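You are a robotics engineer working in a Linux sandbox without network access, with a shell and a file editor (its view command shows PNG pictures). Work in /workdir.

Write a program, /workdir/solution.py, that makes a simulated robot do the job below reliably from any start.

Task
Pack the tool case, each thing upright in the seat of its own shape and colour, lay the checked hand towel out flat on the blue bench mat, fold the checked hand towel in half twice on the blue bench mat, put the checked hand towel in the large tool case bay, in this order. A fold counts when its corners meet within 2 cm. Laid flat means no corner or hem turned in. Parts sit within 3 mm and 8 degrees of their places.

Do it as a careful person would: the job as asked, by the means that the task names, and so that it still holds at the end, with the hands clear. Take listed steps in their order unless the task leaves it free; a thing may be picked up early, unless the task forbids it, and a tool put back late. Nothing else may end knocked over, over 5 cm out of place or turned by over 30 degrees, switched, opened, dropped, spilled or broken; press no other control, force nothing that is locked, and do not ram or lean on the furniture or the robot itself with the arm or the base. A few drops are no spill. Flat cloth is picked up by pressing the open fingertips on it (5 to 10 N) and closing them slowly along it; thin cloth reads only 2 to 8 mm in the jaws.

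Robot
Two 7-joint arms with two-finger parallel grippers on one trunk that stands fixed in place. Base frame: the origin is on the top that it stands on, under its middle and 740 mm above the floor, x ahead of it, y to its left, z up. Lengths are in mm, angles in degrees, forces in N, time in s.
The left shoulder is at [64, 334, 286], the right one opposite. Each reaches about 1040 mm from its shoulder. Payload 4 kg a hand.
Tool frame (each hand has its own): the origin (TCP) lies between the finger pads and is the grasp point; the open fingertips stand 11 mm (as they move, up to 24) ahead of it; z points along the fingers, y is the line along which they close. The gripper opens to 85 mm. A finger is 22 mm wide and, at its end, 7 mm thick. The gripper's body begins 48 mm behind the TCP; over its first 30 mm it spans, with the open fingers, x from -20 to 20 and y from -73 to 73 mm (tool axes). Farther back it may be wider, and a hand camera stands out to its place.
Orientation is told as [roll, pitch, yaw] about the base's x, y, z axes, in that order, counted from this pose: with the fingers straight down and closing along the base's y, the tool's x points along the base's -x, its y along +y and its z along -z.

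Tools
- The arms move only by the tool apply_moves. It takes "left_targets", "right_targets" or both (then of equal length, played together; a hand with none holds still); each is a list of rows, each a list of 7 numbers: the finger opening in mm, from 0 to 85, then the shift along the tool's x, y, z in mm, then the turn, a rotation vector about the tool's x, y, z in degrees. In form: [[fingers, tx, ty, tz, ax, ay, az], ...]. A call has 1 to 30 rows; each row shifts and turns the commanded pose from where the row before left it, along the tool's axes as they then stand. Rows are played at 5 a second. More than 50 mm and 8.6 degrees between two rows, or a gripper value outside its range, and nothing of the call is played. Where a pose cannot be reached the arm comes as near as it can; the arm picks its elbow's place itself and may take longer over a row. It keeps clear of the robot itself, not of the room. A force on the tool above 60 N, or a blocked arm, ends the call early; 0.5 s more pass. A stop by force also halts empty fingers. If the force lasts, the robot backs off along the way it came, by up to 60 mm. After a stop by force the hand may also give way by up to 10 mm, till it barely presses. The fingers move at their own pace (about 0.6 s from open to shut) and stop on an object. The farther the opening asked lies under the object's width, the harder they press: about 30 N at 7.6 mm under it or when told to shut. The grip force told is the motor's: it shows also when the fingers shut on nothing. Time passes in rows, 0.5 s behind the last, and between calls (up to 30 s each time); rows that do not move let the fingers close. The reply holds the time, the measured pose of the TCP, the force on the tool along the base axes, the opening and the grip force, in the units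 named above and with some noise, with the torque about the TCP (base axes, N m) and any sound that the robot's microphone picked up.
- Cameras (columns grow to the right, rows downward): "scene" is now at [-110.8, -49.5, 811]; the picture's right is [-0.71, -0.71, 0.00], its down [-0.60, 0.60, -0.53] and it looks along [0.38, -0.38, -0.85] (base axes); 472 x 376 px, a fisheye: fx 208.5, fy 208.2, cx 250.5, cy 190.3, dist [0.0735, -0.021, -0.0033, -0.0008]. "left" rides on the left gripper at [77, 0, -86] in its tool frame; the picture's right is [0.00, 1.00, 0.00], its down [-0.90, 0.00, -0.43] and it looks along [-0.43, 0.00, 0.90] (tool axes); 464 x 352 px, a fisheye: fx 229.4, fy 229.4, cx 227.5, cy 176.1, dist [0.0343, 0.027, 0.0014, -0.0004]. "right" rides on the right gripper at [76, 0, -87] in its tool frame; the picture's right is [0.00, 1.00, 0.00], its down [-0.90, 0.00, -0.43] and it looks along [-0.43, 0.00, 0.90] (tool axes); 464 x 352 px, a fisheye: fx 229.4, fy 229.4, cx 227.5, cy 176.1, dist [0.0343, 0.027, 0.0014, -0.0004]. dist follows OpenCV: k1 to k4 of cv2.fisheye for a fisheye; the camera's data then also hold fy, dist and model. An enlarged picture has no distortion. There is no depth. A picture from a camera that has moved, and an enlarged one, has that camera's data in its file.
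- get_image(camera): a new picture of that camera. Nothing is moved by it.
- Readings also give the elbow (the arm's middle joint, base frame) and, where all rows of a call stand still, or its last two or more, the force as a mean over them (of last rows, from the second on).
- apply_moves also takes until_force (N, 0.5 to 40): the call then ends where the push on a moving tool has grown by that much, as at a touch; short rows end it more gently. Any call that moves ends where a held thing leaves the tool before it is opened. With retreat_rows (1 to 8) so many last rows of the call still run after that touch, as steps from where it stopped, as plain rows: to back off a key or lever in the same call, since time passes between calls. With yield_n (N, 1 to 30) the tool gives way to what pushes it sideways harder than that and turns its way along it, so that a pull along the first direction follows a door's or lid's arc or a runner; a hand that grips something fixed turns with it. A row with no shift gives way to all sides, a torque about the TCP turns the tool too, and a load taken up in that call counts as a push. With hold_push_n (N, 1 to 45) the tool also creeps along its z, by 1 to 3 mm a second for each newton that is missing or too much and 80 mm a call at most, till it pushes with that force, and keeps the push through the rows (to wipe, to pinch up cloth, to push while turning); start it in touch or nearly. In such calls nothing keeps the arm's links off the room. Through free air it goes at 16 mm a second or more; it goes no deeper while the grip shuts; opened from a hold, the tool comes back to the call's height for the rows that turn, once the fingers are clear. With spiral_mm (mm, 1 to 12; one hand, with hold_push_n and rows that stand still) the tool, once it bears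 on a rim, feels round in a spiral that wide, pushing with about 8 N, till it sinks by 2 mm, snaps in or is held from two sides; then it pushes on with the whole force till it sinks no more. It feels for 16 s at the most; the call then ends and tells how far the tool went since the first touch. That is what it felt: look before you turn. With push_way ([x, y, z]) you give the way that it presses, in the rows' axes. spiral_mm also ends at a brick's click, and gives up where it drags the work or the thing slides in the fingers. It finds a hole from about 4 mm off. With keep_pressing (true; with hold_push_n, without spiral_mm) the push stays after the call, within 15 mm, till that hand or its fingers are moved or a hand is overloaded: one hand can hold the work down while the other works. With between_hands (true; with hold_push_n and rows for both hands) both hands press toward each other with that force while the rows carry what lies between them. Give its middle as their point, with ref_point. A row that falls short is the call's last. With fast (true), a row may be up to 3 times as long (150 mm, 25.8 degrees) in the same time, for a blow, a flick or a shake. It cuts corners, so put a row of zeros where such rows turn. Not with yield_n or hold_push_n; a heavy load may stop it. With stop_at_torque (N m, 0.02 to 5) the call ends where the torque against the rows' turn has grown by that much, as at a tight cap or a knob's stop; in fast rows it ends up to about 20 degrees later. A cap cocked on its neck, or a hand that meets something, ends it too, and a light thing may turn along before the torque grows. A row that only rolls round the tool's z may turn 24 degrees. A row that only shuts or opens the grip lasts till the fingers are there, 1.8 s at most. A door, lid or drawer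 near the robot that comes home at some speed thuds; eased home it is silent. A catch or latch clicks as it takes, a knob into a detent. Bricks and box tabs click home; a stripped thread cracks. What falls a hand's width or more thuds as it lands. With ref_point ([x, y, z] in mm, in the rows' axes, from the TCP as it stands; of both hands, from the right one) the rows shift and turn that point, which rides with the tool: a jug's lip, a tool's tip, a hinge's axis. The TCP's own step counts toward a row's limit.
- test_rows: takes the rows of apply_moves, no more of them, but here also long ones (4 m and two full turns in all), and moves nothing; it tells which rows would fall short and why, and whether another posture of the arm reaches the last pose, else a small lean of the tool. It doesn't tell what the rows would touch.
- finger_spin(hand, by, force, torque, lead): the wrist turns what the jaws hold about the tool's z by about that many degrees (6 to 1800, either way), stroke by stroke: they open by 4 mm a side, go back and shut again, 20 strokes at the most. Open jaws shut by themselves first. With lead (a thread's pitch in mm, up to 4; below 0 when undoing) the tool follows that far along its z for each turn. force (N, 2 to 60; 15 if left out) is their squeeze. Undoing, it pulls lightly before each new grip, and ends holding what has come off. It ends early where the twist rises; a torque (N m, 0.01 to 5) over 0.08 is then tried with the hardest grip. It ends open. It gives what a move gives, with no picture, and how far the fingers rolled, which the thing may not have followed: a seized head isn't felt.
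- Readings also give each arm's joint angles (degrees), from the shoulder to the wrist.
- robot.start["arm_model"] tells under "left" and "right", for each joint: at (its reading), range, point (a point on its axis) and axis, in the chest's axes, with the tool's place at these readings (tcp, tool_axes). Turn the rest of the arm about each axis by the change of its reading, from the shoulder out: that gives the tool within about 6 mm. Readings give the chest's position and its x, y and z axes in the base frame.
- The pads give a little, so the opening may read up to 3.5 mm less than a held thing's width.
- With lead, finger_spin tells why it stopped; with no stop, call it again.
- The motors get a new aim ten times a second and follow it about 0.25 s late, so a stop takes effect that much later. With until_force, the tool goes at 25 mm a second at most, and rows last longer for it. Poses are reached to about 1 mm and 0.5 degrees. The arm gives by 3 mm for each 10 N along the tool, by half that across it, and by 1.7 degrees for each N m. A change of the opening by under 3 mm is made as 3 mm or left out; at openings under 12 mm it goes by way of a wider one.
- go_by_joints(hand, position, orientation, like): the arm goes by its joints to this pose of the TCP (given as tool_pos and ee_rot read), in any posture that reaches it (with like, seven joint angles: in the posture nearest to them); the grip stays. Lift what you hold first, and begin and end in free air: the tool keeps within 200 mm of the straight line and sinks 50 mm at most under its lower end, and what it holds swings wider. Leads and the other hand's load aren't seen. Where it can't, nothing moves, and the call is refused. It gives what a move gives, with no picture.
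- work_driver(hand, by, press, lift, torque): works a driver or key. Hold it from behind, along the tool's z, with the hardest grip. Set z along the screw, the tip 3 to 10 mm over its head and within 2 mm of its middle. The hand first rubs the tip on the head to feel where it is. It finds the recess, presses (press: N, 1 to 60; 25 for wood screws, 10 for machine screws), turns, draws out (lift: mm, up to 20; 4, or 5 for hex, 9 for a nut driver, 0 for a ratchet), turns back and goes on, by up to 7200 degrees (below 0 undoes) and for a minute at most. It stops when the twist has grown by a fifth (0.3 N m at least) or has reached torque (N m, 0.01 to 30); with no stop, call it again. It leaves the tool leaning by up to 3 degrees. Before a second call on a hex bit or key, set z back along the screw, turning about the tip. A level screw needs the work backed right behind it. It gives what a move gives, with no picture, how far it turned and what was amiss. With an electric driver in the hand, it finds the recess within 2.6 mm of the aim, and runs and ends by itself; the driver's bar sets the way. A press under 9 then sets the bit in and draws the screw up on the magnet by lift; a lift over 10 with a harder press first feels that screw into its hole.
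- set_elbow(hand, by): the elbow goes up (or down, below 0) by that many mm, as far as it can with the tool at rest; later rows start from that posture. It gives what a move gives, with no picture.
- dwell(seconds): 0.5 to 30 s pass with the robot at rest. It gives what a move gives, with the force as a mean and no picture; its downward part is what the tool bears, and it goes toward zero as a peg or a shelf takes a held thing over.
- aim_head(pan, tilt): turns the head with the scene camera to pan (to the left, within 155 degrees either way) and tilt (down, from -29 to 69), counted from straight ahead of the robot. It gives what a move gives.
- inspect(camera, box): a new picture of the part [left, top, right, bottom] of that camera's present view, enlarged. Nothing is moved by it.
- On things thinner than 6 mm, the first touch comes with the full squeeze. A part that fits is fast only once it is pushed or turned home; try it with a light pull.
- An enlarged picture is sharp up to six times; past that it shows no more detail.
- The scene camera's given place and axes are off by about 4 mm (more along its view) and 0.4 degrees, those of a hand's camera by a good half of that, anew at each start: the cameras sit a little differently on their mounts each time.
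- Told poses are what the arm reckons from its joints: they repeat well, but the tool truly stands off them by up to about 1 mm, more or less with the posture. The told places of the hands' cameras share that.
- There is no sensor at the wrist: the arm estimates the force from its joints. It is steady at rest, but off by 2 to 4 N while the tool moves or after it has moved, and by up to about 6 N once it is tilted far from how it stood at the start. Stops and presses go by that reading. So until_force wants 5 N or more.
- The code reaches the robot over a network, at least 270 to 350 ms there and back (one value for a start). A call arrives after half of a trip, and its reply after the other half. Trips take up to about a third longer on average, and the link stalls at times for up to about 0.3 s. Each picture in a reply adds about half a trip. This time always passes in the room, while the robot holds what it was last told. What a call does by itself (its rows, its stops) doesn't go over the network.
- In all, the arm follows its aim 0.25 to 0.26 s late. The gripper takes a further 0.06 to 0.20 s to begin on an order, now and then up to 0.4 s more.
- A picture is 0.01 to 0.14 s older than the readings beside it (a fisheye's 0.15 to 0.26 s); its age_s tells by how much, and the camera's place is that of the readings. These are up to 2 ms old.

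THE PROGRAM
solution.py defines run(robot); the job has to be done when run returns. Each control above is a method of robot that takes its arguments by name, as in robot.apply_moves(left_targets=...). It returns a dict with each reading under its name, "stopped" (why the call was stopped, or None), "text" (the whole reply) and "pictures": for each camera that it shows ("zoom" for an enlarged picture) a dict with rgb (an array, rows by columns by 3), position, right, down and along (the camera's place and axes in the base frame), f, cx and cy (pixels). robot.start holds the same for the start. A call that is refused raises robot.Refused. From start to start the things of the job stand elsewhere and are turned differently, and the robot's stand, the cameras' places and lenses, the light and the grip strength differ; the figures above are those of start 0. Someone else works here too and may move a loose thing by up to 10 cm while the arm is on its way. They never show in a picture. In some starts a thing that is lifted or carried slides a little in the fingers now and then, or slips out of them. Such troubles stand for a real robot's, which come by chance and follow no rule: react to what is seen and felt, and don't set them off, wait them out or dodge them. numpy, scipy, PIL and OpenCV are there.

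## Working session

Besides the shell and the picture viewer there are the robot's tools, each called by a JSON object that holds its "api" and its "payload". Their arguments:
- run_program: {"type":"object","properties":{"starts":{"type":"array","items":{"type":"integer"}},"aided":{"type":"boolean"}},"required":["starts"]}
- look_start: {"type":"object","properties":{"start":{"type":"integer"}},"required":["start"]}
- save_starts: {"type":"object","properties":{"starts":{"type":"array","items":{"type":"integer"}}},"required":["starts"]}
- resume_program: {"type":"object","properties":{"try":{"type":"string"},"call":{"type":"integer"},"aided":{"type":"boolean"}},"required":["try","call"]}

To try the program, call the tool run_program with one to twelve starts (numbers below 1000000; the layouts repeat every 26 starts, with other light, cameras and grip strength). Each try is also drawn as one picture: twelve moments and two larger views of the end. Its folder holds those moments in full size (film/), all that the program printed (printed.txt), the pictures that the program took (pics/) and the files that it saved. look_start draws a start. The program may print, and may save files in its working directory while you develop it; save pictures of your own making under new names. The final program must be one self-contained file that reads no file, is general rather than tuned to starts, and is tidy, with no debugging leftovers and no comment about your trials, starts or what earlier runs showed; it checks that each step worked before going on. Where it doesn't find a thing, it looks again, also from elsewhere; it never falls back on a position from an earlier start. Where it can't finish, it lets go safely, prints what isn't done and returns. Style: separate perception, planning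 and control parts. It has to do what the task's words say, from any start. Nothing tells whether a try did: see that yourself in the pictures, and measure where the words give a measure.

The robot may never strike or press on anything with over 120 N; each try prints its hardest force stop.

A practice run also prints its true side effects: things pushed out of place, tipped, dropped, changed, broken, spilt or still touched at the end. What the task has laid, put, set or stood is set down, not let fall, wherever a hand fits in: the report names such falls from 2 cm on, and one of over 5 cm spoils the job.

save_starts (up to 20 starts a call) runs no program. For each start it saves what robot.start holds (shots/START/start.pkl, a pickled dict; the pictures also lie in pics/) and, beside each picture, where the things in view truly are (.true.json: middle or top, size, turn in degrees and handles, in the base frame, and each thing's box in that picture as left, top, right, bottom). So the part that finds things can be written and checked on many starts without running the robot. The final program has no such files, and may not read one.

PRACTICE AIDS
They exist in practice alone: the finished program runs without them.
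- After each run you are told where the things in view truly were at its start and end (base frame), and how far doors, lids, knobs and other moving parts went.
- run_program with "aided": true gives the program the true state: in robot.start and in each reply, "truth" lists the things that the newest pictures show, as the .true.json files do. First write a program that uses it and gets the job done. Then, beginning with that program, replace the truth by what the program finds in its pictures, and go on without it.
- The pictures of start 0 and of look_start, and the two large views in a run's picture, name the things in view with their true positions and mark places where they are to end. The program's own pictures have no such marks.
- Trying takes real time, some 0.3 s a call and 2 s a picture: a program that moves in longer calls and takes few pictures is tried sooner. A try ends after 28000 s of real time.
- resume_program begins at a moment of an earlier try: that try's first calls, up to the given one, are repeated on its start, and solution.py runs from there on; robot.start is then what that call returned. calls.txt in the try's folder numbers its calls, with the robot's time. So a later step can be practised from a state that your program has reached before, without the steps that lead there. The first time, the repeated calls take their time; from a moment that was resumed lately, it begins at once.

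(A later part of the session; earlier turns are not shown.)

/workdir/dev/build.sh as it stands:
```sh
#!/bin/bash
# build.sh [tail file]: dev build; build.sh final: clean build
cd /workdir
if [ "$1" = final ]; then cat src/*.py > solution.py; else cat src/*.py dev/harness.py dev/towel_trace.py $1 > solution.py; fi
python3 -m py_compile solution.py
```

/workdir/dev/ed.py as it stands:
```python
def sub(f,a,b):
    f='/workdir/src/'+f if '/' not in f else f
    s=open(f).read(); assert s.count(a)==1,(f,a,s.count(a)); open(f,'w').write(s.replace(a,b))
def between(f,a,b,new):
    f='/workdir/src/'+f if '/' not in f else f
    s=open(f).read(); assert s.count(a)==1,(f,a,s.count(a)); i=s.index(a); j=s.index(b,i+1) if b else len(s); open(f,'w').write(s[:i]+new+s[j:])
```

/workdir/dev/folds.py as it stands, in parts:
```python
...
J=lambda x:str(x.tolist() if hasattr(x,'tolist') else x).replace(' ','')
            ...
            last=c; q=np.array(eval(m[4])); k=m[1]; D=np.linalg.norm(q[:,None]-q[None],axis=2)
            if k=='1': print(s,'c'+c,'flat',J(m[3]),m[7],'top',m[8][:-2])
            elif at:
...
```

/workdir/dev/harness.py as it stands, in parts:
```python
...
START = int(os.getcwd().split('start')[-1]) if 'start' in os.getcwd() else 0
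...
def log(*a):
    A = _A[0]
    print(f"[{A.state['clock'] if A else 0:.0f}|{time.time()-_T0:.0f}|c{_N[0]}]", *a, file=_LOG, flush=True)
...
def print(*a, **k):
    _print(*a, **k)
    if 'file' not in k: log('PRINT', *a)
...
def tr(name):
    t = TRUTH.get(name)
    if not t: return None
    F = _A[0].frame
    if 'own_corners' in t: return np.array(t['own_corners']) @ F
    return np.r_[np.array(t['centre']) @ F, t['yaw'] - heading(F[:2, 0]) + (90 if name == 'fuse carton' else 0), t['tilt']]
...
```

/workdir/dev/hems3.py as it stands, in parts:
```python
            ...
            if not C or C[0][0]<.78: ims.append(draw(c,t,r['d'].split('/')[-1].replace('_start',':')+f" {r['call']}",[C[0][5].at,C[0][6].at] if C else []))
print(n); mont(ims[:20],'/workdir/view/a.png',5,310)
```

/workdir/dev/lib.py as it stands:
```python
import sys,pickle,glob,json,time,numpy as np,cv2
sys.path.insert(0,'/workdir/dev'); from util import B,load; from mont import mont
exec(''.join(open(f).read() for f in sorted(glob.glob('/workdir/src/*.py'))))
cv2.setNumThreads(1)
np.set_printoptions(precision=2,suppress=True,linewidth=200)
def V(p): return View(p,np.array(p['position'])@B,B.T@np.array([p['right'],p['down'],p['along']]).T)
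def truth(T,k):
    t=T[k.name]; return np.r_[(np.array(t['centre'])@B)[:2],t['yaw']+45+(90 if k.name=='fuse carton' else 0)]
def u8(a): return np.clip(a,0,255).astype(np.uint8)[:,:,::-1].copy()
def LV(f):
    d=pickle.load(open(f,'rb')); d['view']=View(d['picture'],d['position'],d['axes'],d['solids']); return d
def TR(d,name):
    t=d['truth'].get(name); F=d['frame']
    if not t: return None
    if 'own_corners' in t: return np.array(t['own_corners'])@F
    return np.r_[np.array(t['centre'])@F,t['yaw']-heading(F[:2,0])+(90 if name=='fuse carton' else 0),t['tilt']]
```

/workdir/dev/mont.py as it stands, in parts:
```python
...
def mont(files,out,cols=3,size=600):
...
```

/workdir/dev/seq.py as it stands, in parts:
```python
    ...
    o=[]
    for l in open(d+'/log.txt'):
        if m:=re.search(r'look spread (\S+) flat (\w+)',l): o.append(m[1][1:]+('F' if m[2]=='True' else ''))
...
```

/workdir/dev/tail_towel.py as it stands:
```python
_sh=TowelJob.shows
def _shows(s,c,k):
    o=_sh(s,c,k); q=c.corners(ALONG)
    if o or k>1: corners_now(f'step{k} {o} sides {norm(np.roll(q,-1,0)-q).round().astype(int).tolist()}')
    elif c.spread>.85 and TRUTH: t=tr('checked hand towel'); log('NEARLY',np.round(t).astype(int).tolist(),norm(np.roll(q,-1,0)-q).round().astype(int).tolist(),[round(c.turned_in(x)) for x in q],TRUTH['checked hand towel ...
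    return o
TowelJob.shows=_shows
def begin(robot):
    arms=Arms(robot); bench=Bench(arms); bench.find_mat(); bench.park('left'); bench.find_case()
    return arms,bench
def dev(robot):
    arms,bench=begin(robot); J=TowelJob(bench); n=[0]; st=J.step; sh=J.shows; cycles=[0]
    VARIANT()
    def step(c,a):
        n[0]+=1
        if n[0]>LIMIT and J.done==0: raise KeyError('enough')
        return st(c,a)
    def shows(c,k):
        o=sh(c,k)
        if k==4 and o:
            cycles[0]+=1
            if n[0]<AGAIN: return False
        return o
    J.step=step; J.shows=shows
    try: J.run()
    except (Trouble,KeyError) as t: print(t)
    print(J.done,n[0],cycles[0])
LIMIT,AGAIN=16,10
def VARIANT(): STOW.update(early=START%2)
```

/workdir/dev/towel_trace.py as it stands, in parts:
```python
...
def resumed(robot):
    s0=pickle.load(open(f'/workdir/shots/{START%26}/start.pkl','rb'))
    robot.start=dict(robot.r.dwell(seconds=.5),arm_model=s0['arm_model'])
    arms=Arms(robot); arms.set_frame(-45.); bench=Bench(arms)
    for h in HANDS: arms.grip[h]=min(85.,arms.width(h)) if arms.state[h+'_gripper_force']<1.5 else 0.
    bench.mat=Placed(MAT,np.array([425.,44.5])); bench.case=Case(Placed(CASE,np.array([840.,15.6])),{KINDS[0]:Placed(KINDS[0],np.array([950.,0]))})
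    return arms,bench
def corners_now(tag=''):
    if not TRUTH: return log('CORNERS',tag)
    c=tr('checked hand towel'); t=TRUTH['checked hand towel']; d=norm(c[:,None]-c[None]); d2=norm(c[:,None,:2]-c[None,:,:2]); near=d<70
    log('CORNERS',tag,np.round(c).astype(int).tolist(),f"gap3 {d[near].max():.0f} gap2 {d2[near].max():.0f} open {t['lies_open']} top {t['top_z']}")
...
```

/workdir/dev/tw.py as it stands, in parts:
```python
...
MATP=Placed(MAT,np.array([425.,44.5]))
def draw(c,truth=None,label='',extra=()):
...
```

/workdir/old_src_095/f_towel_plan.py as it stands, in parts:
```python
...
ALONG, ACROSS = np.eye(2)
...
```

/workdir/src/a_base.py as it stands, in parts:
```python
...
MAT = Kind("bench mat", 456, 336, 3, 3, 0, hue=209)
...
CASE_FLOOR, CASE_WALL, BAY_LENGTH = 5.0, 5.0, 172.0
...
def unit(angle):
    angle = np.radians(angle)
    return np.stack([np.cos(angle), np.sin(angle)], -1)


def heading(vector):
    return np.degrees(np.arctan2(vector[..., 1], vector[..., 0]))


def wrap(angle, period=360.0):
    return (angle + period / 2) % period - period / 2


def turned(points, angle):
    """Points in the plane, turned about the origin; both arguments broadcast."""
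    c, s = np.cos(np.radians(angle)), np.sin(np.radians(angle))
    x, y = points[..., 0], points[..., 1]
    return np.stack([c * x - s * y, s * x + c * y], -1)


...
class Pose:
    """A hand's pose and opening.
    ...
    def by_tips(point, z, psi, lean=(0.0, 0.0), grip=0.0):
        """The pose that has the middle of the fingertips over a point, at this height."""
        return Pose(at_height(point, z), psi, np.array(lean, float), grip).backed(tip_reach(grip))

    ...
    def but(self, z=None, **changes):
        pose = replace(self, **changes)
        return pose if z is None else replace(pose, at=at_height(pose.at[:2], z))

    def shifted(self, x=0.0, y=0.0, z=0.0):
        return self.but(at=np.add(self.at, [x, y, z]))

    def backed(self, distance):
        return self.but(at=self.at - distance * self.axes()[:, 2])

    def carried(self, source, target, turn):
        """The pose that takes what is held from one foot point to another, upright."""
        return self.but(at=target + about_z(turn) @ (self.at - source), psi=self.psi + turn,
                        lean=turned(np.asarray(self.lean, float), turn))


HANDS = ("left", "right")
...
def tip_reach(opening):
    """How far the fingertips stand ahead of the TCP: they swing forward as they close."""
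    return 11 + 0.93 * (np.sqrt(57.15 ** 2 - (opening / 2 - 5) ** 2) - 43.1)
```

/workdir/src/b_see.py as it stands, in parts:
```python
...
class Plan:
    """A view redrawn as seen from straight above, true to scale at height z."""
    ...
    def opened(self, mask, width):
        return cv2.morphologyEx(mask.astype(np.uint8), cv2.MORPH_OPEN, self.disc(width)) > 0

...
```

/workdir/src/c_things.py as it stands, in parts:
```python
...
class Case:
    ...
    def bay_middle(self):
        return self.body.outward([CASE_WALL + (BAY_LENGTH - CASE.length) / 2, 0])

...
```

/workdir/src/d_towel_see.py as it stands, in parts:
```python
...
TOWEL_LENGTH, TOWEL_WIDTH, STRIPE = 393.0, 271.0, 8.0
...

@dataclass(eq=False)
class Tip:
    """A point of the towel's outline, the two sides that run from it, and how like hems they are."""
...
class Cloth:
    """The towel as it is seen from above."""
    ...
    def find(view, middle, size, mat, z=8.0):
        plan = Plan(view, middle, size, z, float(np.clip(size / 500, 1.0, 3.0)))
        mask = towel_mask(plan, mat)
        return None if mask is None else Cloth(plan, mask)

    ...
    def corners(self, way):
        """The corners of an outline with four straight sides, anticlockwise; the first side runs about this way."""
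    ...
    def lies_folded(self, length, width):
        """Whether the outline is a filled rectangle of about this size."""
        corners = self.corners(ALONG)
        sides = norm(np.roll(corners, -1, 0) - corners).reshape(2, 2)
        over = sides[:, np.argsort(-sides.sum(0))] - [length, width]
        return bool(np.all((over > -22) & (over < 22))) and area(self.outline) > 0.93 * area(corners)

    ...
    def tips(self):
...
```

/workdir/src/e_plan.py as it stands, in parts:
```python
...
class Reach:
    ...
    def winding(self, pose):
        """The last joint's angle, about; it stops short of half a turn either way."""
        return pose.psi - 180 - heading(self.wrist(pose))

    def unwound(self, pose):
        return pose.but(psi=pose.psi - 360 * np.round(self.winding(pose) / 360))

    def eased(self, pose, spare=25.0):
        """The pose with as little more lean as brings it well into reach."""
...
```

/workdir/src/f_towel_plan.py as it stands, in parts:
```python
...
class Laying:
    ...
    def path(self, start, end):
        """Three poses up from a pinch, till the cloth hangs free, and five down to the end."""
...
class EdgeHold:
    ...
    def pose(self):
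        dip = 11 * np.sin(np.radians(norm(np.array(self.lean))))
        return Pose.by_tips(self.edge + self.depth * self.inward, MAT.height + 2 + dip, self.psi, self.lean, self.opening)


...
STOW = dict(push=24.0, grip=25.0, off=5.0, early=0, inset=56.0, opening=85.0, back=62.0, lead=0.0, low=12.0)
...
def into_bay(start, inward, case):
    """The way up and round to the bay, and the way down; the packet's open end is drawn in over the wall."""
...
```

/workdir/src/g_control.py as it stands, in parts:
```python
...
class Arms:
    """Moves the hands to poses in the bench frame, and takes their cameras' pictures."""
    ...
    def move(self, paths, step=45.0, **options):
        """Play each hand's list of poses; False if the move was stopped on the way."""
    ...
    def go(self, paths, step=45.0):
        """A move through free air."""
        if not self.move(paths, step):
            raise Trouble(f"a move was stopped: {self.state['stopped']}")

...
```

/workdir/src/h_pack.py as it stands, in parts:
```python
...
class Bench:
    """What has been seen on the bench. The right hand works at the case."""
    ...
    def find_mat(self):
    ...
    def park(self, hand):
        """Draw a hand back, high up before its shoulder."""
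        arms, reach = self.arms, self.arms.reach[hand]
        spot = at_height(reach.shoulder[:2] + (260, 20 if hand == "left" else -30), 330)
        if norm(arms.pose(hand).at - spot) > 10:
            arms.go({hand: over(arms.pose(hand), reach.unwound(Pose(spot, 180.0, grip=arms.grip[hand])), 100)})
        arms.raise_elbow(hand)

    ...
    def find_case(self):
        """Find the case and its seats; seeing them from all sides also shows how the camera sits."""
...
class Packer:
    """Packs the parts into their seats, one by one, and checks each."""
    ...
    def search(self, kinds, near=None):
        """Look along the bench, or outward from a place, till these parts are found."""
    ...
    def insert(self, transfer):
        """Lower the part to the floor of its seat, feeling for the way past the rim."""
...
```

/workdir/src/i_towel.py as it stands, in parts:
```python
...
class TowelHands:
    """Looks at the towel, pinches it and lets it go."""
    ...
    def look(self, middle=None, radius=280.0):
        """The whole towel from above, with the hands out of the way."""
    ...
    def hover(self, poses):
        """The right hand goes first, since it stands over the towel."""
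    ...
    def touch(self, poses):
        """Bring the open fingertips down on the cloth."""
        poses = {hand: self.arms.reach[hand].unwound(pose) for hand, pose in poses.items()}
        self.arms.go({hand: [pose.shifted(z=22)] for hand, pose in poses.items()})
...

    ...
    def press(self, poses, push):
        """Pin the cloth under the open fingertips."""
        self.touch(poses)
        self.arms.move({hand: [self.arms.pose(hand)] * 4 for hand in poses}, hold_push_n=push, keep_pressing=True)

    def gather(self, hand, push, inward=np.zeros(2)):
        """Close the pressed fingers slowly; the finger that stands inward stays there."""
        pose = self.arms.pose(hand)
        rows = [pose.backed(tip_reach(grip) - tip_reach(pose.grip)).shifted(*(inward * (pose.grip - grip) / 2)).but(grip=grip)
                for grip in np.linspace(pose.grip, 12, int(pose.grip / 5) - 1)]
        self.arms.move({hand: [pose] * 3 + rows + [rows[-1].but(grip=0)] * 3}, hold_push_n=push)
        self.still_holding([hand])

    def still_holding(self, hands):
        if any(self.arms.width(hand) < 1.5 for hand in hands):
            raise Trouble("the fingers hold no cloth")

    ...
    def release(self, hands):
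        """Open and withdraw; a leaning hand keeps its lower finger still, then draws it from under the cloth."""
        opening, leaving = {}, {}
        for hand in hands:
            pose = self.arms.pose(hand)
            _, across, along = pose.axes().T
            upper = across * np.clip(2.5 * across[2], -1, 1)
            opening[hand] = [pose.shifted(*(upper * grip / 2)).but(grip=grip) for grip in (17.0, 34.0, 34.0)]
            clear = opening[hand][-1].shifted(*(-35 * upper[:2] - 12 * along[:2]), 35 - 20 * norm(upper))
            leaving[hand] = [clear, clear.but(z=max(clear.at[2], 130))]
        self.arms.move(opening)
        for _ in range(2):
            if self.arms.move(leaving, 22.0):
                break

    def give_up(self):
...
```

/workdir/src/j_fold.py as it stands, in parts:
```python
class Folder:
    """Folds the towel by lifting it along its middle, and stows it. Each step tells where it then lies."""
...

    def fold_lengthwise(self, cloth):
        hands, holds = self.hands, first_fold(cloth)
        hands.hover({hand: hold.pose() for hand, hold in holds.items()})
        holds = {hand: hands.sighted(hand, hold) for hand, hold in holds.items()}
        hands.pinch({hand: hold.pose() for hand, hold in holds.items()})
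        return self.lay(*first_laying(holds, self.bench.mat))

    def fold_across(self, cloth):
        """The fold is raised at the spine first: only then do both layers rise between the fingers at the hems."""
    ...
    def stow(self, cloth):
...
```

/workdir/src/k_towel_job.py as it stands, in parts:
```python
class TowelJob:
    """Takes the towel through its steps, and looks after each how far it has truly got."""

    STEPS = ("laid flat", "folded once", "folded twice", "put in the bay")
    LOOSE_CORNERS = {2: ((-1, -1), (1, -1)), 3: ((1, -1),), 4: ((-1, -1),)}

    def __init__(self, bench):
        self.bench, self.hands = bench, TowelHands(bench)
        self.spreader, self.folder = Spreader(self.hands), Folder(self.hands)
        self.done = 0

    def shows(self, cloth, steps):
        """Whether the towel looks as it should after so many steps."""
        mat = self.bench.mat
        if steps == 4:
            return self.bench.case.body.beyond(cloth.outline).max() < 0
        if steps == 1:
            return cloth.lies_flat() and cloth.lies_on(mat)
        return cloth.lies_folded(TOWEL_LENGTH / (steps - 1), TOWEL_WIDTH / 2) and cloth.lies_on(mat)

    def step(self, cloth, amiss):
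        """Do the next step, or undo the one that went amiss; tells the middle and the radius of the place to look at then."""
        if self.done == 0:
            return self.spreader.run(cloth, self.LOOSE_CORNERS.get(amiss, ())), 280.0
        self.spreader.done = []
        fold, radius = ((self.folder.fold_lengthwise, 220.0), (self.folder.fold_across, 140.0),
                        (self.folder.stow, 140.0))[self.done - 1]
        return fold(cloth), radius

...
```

```bash
cd /workdir; cp -r src old_src_111; cat > /tmp/e.py <<'E'
import sys; sys.path.insert(0,'/workdir/dev')
from ed import *
between('/workdir/src/f_towel_plan.py','STOW = dict(','def packet_hold','''STOW = dict(push=24.0, grip=15.0, off=5.0, inset=56.0, opening=72.0, back=30.0, end=66.0, low=12.0)


''')
between('/workdir/src/f_towel_plan.py','def into_bay',None,'''def into_bay(start, inward, case):
    """The way up and round, and the way in: the packet is trailed over the bench and the wall, which keeps its corners out."""
    along = unit(wrap(case.body.yaw, 180))
    way, hang, back = turned(along, 90), 160.0, STOW["back"]
    middle = case.bay_middle() - (TOWEL_WIDTH / 4 - STOW["inset"]) * along

    def at_bay(distance, z, lean):
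        return Pose.by_tips(middle + distance * way, z, heading(along) + 180, lean * way)

    def lifted(distance, z):
        return Pose.by_tips(start.tips()[:2] + distance * inward, z, start.psi)

    return ([lifted(0, 25), lifted(50, 0.75 * hang), lifted(140, hang + 50),
             at_bay(-230, hang + 70, back / 2).shifted(*(-80 * along)), at_bay(-335, hang + 50, back)],
            [at_bay(-335, 115, back), at_bay(-240, 85, back), at_bay(-110, 72, back), at_bay(-30, 55, back),
             at_bay(25, 32, back / 2), at_bay(STOW["end"], CASE_FLOOR + STOW["low"], 0)])
''')
E
python3 /tmp/e.py; cat > dev/t_iron.py <<'E'
def zs(tag): 
    t=tr('checked hand towel'); t=t[np.lexsort((t[:,1]>50,t[:,0]>425))]; print(tag,str(np.round(t).astype(int).tolist()).replace(' ',''),TRUTH['checked hand towel']['top_z'])
def dev(robot):
    arms,bench=resumed(robot); H=TowelHands(bench); F=Folder(H)
    c=H.look(np.array([425.,50]),280); q=c.corners(ALONG); zs('flat')
    def out(i): return unit(heading(unit(heading(q[i]-q[i-1]))+unit(heading(q[i]-q[(i+1)%4]))))
    def P(h,i,d,g,z=MAT.height+2):
        ps=[arms.reach[h].unwound(Pose.by_tips(q[i]-d*out(i),z,heading(out(i))+s,grip=g)) for s in(90,270)]
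        return arms.reach[h].eased(min(ps,key=lambda p:abs(arms.reach[h].winding(p))),8)
    def up(h): arms.move({h:[arms.pose(h).but(z=110)]},25.)
    def iron(h,i,f):
        p=P(h,i,42,12.); H.hover({h:p}) if h=='right' else arms.go({h:[p.backed(90)]}); H.touch({h:p}); p=arms.pose(h)
        arms.move({h:[p]*2+[p.backed(tip_reach(g)-tip_reach(12)).shifted(*(out(i)*(g-12)/2)).but(grip=g) for g in np.linspace(12,56,9)]},hold_push_n=f); zs('  ironing'); up(h); zs(f'iron {i} {f}')
    iron('right',1,12)
    p=P('right',2,45,0.,MAT.height+4.5); H.hover({'right':p}); arms.go({'right':[p.shifted(z=20),p]},10.); arms.go({'right':[p.shifted(*(60*out(2)))]},8.); up('right'); zs('wipe 2')
    iron('right',2,5)
    bench.park('right')
    p=P('left',3,10,0.); arms.go({'left':[p.backed(90)]}); H.press({'left':p},15.); arms.state=robot.dwell(seconds=3); zs('  pressing'); up('left'); zs('press 3')
    iron('left',0,5)
    c=H.look(np.array([425.,50]),280); zs('flat')
    c=H.look(F.fold_lengthwise(c),220); zs('f1')
    c=H.look(F.fold_across(c),140); zs('f2')
    c=H.look(F.stow(c),140); zs('bay')
E
dev/build.sh dev/t_iron.py; grep -n "" runs/111_start0/calls.txt | sed -n '152,156p' | cut -c1-100
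```

```text
152:152 289.7 s dwell
153:153 290.0 s inspect
154:154 293.6 s apply_moves
155:155 296.2 s apply_moves
156:156 297.5 s dwell
```

{"api": "resume_program", "payload": {"try": "111_start0", "call": 153, "aided": true}}

```text
start 0: the program ran to its end; ended at 514 s after 103 calls; force stops 0; side effects: none; picture: runs/112_start0/film.png
truly, at the start (base frame, mm): solder reel middle [179.0, -442.0, 15.0], turned -141.0 degrees; signal finder middle [254.0, -512.0, 17.0], turned 32.0 degrees; flux tin middle [318.0, -644.0, 11.0], turned -67.0 degrees; aerial splitter middle [394.0, -606.0, 14.0], turned -60.0 degrees; fuse carton middle [450.0, -668.0, 12.0], turned -24.0 degrees; tape roll middle [467.0, -747.0, 10.0], turned -41.0 degrees; meter battery middle [501.0, -810.0, 9.0], turned -27.0 degrees; power adaptor middle [587.0, -825.0, 23.0], turned 40.0 degrees; checked hand towel middle [729.0, -229.0, 20.0], its own corners [[720.0, -305.0, 1.0], [607.0, -207.0, 2.0], [681.0, -145.0, 23.0], [842.0, -226.0, 1.0]], 26% lying open; blue bench mat top [332.0, -269.0, 3.0], turned -45.0 degrees; large tool case bay top [552.0, -530.0, 5.0], turned -45.0 degrees
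truly, at the end (base frame, mm): solder reel middle [179.0, -442.0, 15.0], turned -141.0 degrees; signal finder middle [254.0, -512.0, 17.0], turned 32.0 degrees; flux tin middle [318.0, -644.0, 11.0], turned -67.0 degrees; aerial splitter middle [394.0, -606.0, 14.0], turned -60.0 degrees; fuse carton middle [450.0, -668.0, 12.0], turned -24.0 degrees; tape roll middle [467.0, -747.0, 10.0], turned -41.0 degrees; meter battery middle [501.0, -810.0, 9.0], turned -27.0 degrees; power adaptor middle [587.0, -825.0, 23.0], turned 40.0 degrees; checked hand towel middle [565.0, -511.0, 12.0], its own corners [[453.0, -520.0, 8.0], [458.0, -528.0, 6.0], [455.0, -530.0, 19.0], [455.0, -527.0, 9.0]], 24% lying open; blue bench mat top [332.0, -269.0, 3.0], turned -45.0 degrees; large tool case bay top [552.0, -530.0, 5.0], turned -45.0 degrees; tool case middle [605.0, -583.0, 18.0], turned -45.0 degrees
flat [[223,-83,18],[221,185,13],[619,-81,19],[619,177,20]] 20.0
  ironing [[224,-84,18],[221,185,13],[622,-93,3],[619,177,20]] 20.0
iron 1 12 [[224,-84,18],[222,184,13],[620,-90,12],[620,176,20]] 20.0
wipe 2 [[238,-73,18],[236,195,13],[635,-78,11],[635,194,15]] 18.0
  ironing [[251,-64,18],[249,205,13],[648,-64,11],[648,211,7]] 18.0
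iron 2 5 [[256,-61,18],[252,207,13],[652,-59,11],[650,210,14]] 18.0
  pressing [[256,-61,18],[252,207,13],[652,-59,11],[650,210,14]] 18.0
press 3 [[256,-61,18],[252,207,13],[652,-59,11],[650,210,14]] 18.0
  ironing [[260,-63,4],[252,207,13],[652,-59,11],[650,210,14]] 15.0
iron 0 5 [[256,-65,11],[252,207,13],[652,-59,11],[650,210,14]] 15.0
flat [[256,-65,11],[252,207,13],[652,-59,11],[650,210,14]] 15.0
f1 [[223,42,4],[223,44,13],[622,40,13],[622,41,4]] 14.0
f2 [[433,52,6],[426,54,4],[436,57,18],[436,54,6]] 19.0
bay [[688,-47,8],[697,-49,6],[697,-53,19],[694,-51,9]] 44.0
```

```bash
cd /workdir/dev; ls ../runs/112_start0/views | tr '\n' ' '; cat > /tmp/v.py <<'E'
import sys; sys.path.insert(0,'/workdir/dev')
from tw import *
fs=[f for f in sorted(glob.glob('/workdir/runs/112_start0/views/*.pkl')) if LV(f)['who'].startswith('look') and not LV(f)['view'].wide]
ims=[]
for f in fs[1:]:
    d=LV(f); _,mid,rad=d['args'][:3]; c=Cloth.find(d['view'],mid,2*rad+80,MATP); c.tips=[]; ims.append(draw(c,TR(d,'checked hand towel'),f[-8:-4]))
mont(ims,'/workdir/view/a.png',2,620)
E
python3 /tmp/v.py
```

```text
0005.pkl 0007.pkl 0039.pkl 0044.pkl 0046.pkl 0048.pkl 0062.pkl 0066.pkl 0084.pkl 0087.pkl 0102.pkl 
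```

View /workdir/view/a.png

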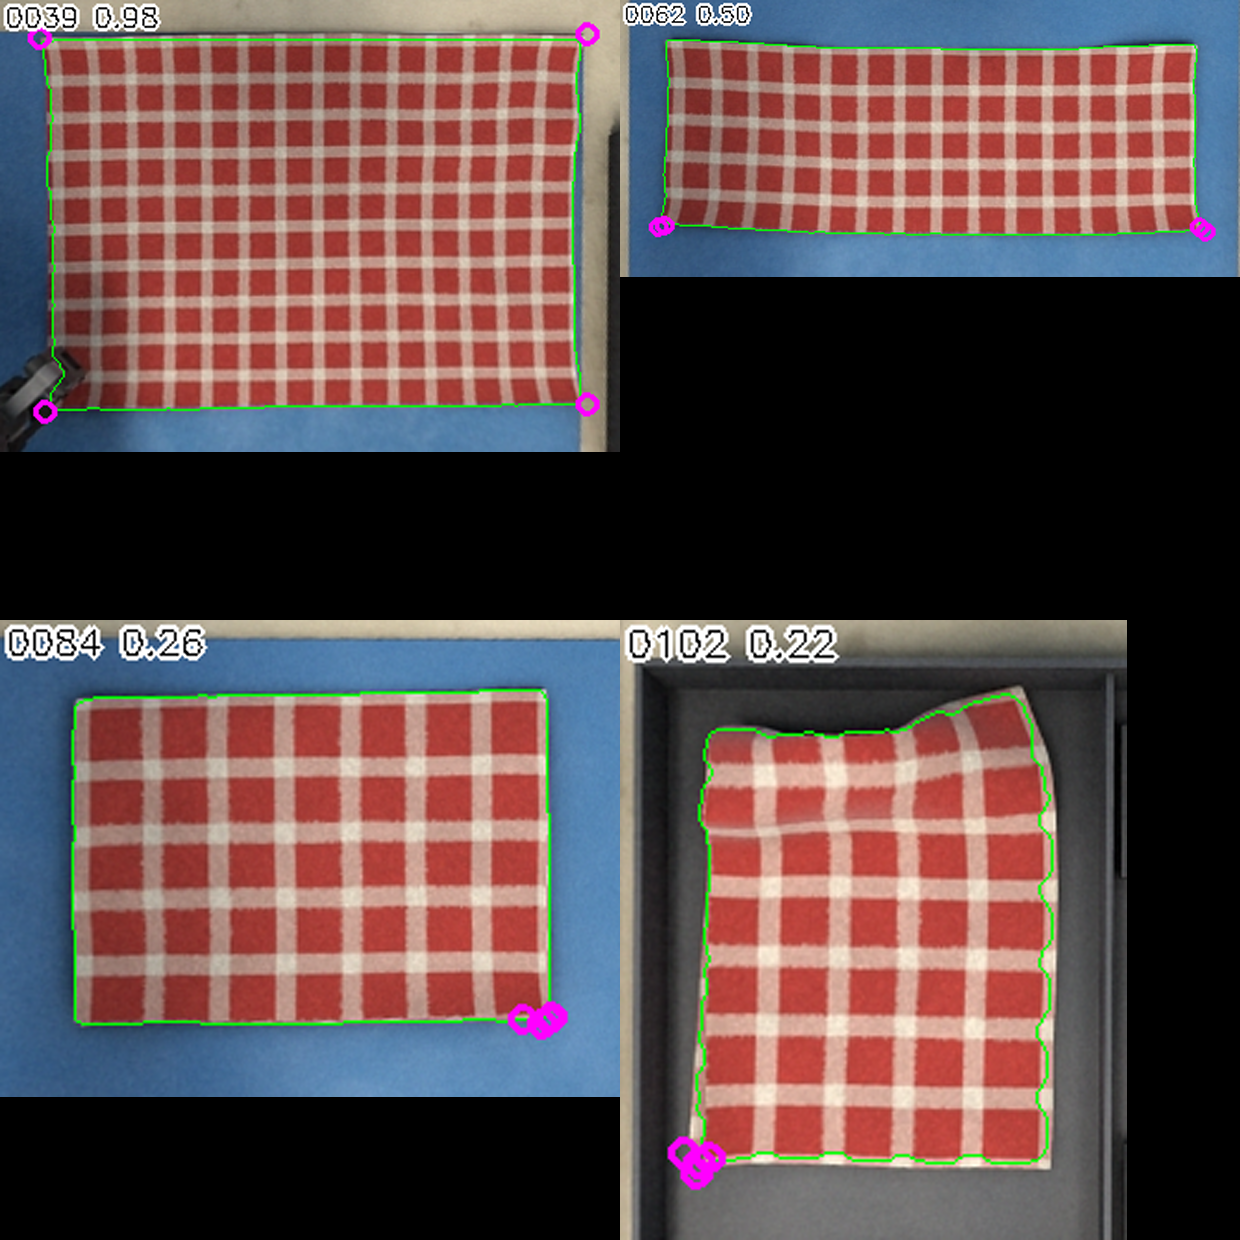

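```bash
cd /workdir/dev; cat > /tmp/v.py <<'E'
import sys; sys.path.insert(0,'/workdir/dev')
from tw import *
import re
ims=[]
for r in (104,105,106,111):
  for dd in sorted(glob.glob(f'/workdir/runs/{r}_*')):
    for l in open(dd+'/log.txt'):
        m=re.search(r'\|c(\d+)\] CORNERS step4 (\w)\w+ sides (\[.*?\]) (\[\[.*\]\])',l)
        if not m: continue
        q=np.array(eval(m[4])); top=q[np.argmax(q[:,2])]; sh=top[1]-q[:,1].min()
        if sh<12: continue
        d=LV(f'{dd}/views/{int(m[1]):04d}.pkl'); p=Plan(d['view'],np.array([765.,q[:,1].min()+35]),np.array([180,110]),10,0.45); im=np.ascontiguousarray(u8(p.rgb)[::-1])
        cv2.putText(im,f'{dd.split("/")[-1]}:{m[1]} {sh}',(2,14),0,.5,(0,255,0),1); ims.append(im)
print(len(ims)); mont(ims[:12],'/workdir/view/a.png',3,400)
E
python3 /tmp/v.py
```

```text
6
```

View /workdir/view/a.png

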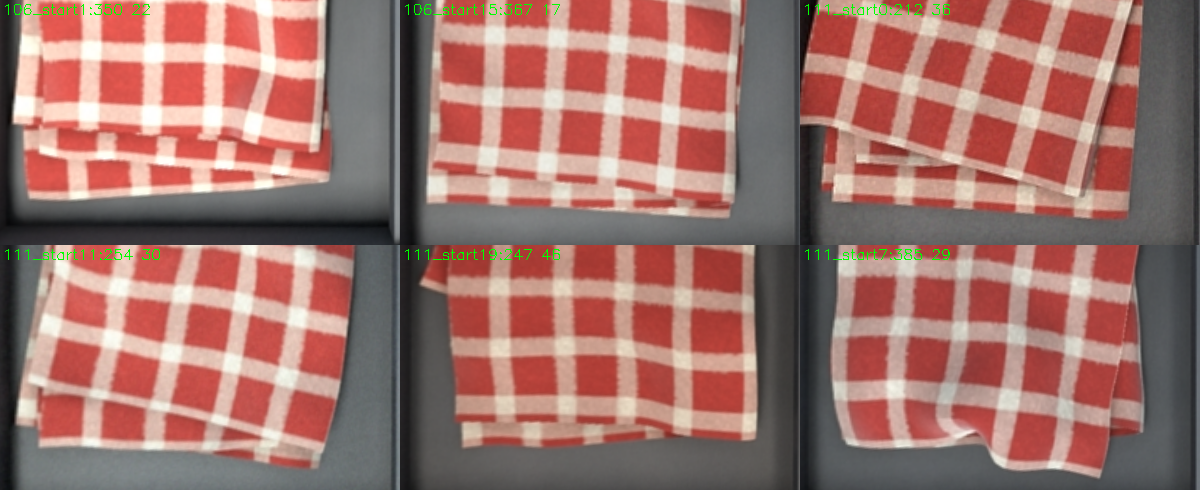

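```bash
cd /workdir; cat > /tmp/e.py <<'E'
import sys; sys.path.insert(0,'/workdir/dev')
from ed import *
F='/workdir/src/f_towel_plan.py'
sub(F,'grip=15.0, off=5.0, inset=56.0, opening=72.0, back=30.0, end=66.0','grip=25.0, off=5.0, inset=56.0, opening=72.0, back=30.0, end=42.0')
sub(F,'''@dataclass(eq=False)
class EdgeHold:''','''def corner_strokes(cloth):
    """For two turns, each hand's corner and the way out through it; opposite corners are smoothed together."""
    corners = cloth.corners(ALONG)
    outward = unit(heading(sum(unit(heading(corners - np.roll(corners, step, 0))) for step in (1, -1))))
    return [{hand: (corners[index], outward[index]) for hand, index in zip(HANDS, pair)} for pair in ((0, 2), (3, 1))]


@dataclass(eq=False)
class EdgeHold:''')
I='/workdir/src/i_towel.py'
sub(I,'''    def gather(self, hand, push, inward=np.zeros(2)):
        """Close the pressed fingers slowly; the finger that stands inward stays there."""
        pose = self.arms.pose(hand)
        rows = [pose.backed(tip_reach(grip) - tip_reach(pose.grip)).shifted(*(inward * (pose.grip - grip) / 2)).but(grip=grip)
                for grip in np.linspace(pose.grip, 12, int(pose.grip / 5) - 1)]
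''','''    def gather(self, hand, push, inward=np.zeros(2)):
        """Close the pressed fingers slowly; the finger that stands inward stays there."""
        pose = self.arms.pose(hand)
        rows = [pose.opened(grip, inward) for grip in np.linspace(pose.grip, 12, int(pose.grip / 5) - 1)]
''')
sub(I,'''    def still_holding(self, hands):''','''    def lift_off(self, hands):
        for _ in range(2):
            if self.arms.move({hand: [self.arms.pose(hand).but(z=120)] for hand in hands}, 25.0):
                break

    def still_holding(self, hands):''')
sub(I,'''        for _ in range(2):
            if arms.move({hand: [arms.pose(hand).but(z=130)] for hand in slides}, 25.0):
                break
''','''        self.hands.lift_off(slides)
''')
sub('/workdir/src/a_base.py','''    def carried(self, source''','''    def opened(self, grip, still):
        """The pose with another opening and the fingertips as low; the finger that stands this way stays put."""
        pose = self.backed(tip_reach(grip) - tip_reach(self.grip))
        return pose.shifted(*(still * (self.grip - grip) / 2)).but(grip=grip)

    def carried(self, source''')
sub('/workdir/src/j_fold.py','''    def fold_lengthwise(''','''    def smooth_corners(self, cloth):
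        """One fingertip pins the cloth while the other strokes out over the corner, which keeps a curl otherwise."""
        arms, hands = self.arms, self.hands
        for strokes in corner_strokes(cloth):
            poses = {}
            for hand, (corner, outward) in strokes.items():
                reach = arms.reach[hand]
                ways = [reach.unwound(Pose.by_tips(corner - 42 * outward, MAT.height + 2, heading(outward) + turn, grip=12.0))
                        for turn in (90, 270)]
                poses[hand] = reach.eased(min(ways, key=lambda pose: abs(reach.winding(pose))), 8.0)
            hands.hover(poses)
            hands.touch(poses)
            arms.move({hand: [arms.pose(hand).opened(grip, -outward) for grip in (12, 12, *np.linspace(12, 56, 9))]
                       for hand, (_, outward) in strokes.items()}, hold_push_n=11)
            hands.lift_off(strokes)
        return cloth.middle

    def fold_lengthwise(''')
K='/workdir/src/k_towel_job.py'
sub(K,'''("laid flat", "folded once", "folded twice", "put in the bay")
    LOOSE_CORNERS = {2: ((-1, -1), (1, -1)), 3: ((1, -1),), 4: ((-1, -1),)}''','''("laid flat", "smoothed", "folded once", "folded twice", "put in the bay")
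    LOOSE_CORNERS = {3: ((-1, -1), (1, -1)), 4: ((1, -1),), 5: ((-1, -1),)}''')
sub(K,'steps == 4:','steps == 5:'); sub(K,'steps == 1:','steps <= 2:'); sub(K,'(steps - 1)','(steps - 2)')
sub(K,'''((self.folder.fold_lengthwise, 220.0), (self.folder.fold_across, 140.0),
                        (self.folder.stow, 140.0))''','''((self.folder.smooth_corners, 280.0), (self.folder.fold_lengthwise, 220.0),
                        (self.folder.fold_across, 140.0), (self.folder.stow, 140.0))''')
sub('/workdir/src/d_towel_see.py','np.all((over > -22) & (over < 22))','np.all((over > -12) & (over < 13))')
T='/workdir/dev/towel_trace.py'
sub(T,"if o or k>1: corners_now(f'step{k} {o}","if o or k>1: corners_now(f'step{k-1 if k>1 else 0} {o}")
sub('/workdir/dev/folds.py',"if k=='1': print(s,'c'+c,'flat',J(m[3]),m[7],'top',m[8][:-2])","if k in '01': print(s,'c'+c,'flat' if k=='0' else 'iron '+m[2],J(m[3]),J(q[np.lexsort((q[:,1]>50,q[:,0]>425)),2]),'top',m[8][:-2])")
sub('/workdir/dev/tail_towel.py','k==4','k==5')
between('/workdir/dev/tail_towel.py','LIMIT,AGAIN=',None,'''LIMIT,AGAIN=21,14
def VARIANT(): STOW.update(opening=(72.,85.,54.)[START%3])
''')
E
python3 /tmp/e.py; cat > src/z_run.py <<'E'


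def run(robot):
    arms = Arms(robot)
    bench = Bench(arms)
    bench.find_mat()
    bench.park("left")
    bench.find_case()
    unpacked = Packer(bench).run()
    print("not packed:", [kind.name for kind in unpacked])
    job = TowelJob(bench)
    with suppress(Trouble):
        job.run()
    print("towel steps done:", job.STEPS[:job.done])
E
dev/build.sh dev/tail_towel.py
```

```text
Traceback (most recent call last):
  File "/tmp/e.py", line 71, in <module>
    sub(T,"if o or k>1: corners_now(f'step{k} {o}","if o or k>1: corners_now(f'step{k-1 if k>1 else 0} {o}")
    ~~~^^^^^^^^^^^^^^^^^^^^^^^^^^^^^^^^^^^^^^^^^^^^^^^^^^^^^^^^^^^^^^^^^^^^^^^^^^^^^^^^^^^^^^^^^^^^^^^^^^^^^
  File "/workdir/dev/ed.py", line 3, in sub
    s=open(f).read(); assert s.count(a)==1,(f,a,s.count(a)); open(f,'w').write(s.replace(a,b))
                             ^^^^^^^^^^^^^
AssertionError: ('/workdir/dev/towel_trace.py', "if o or k>1: corners_now(f'step{k} {o}", 0)
```

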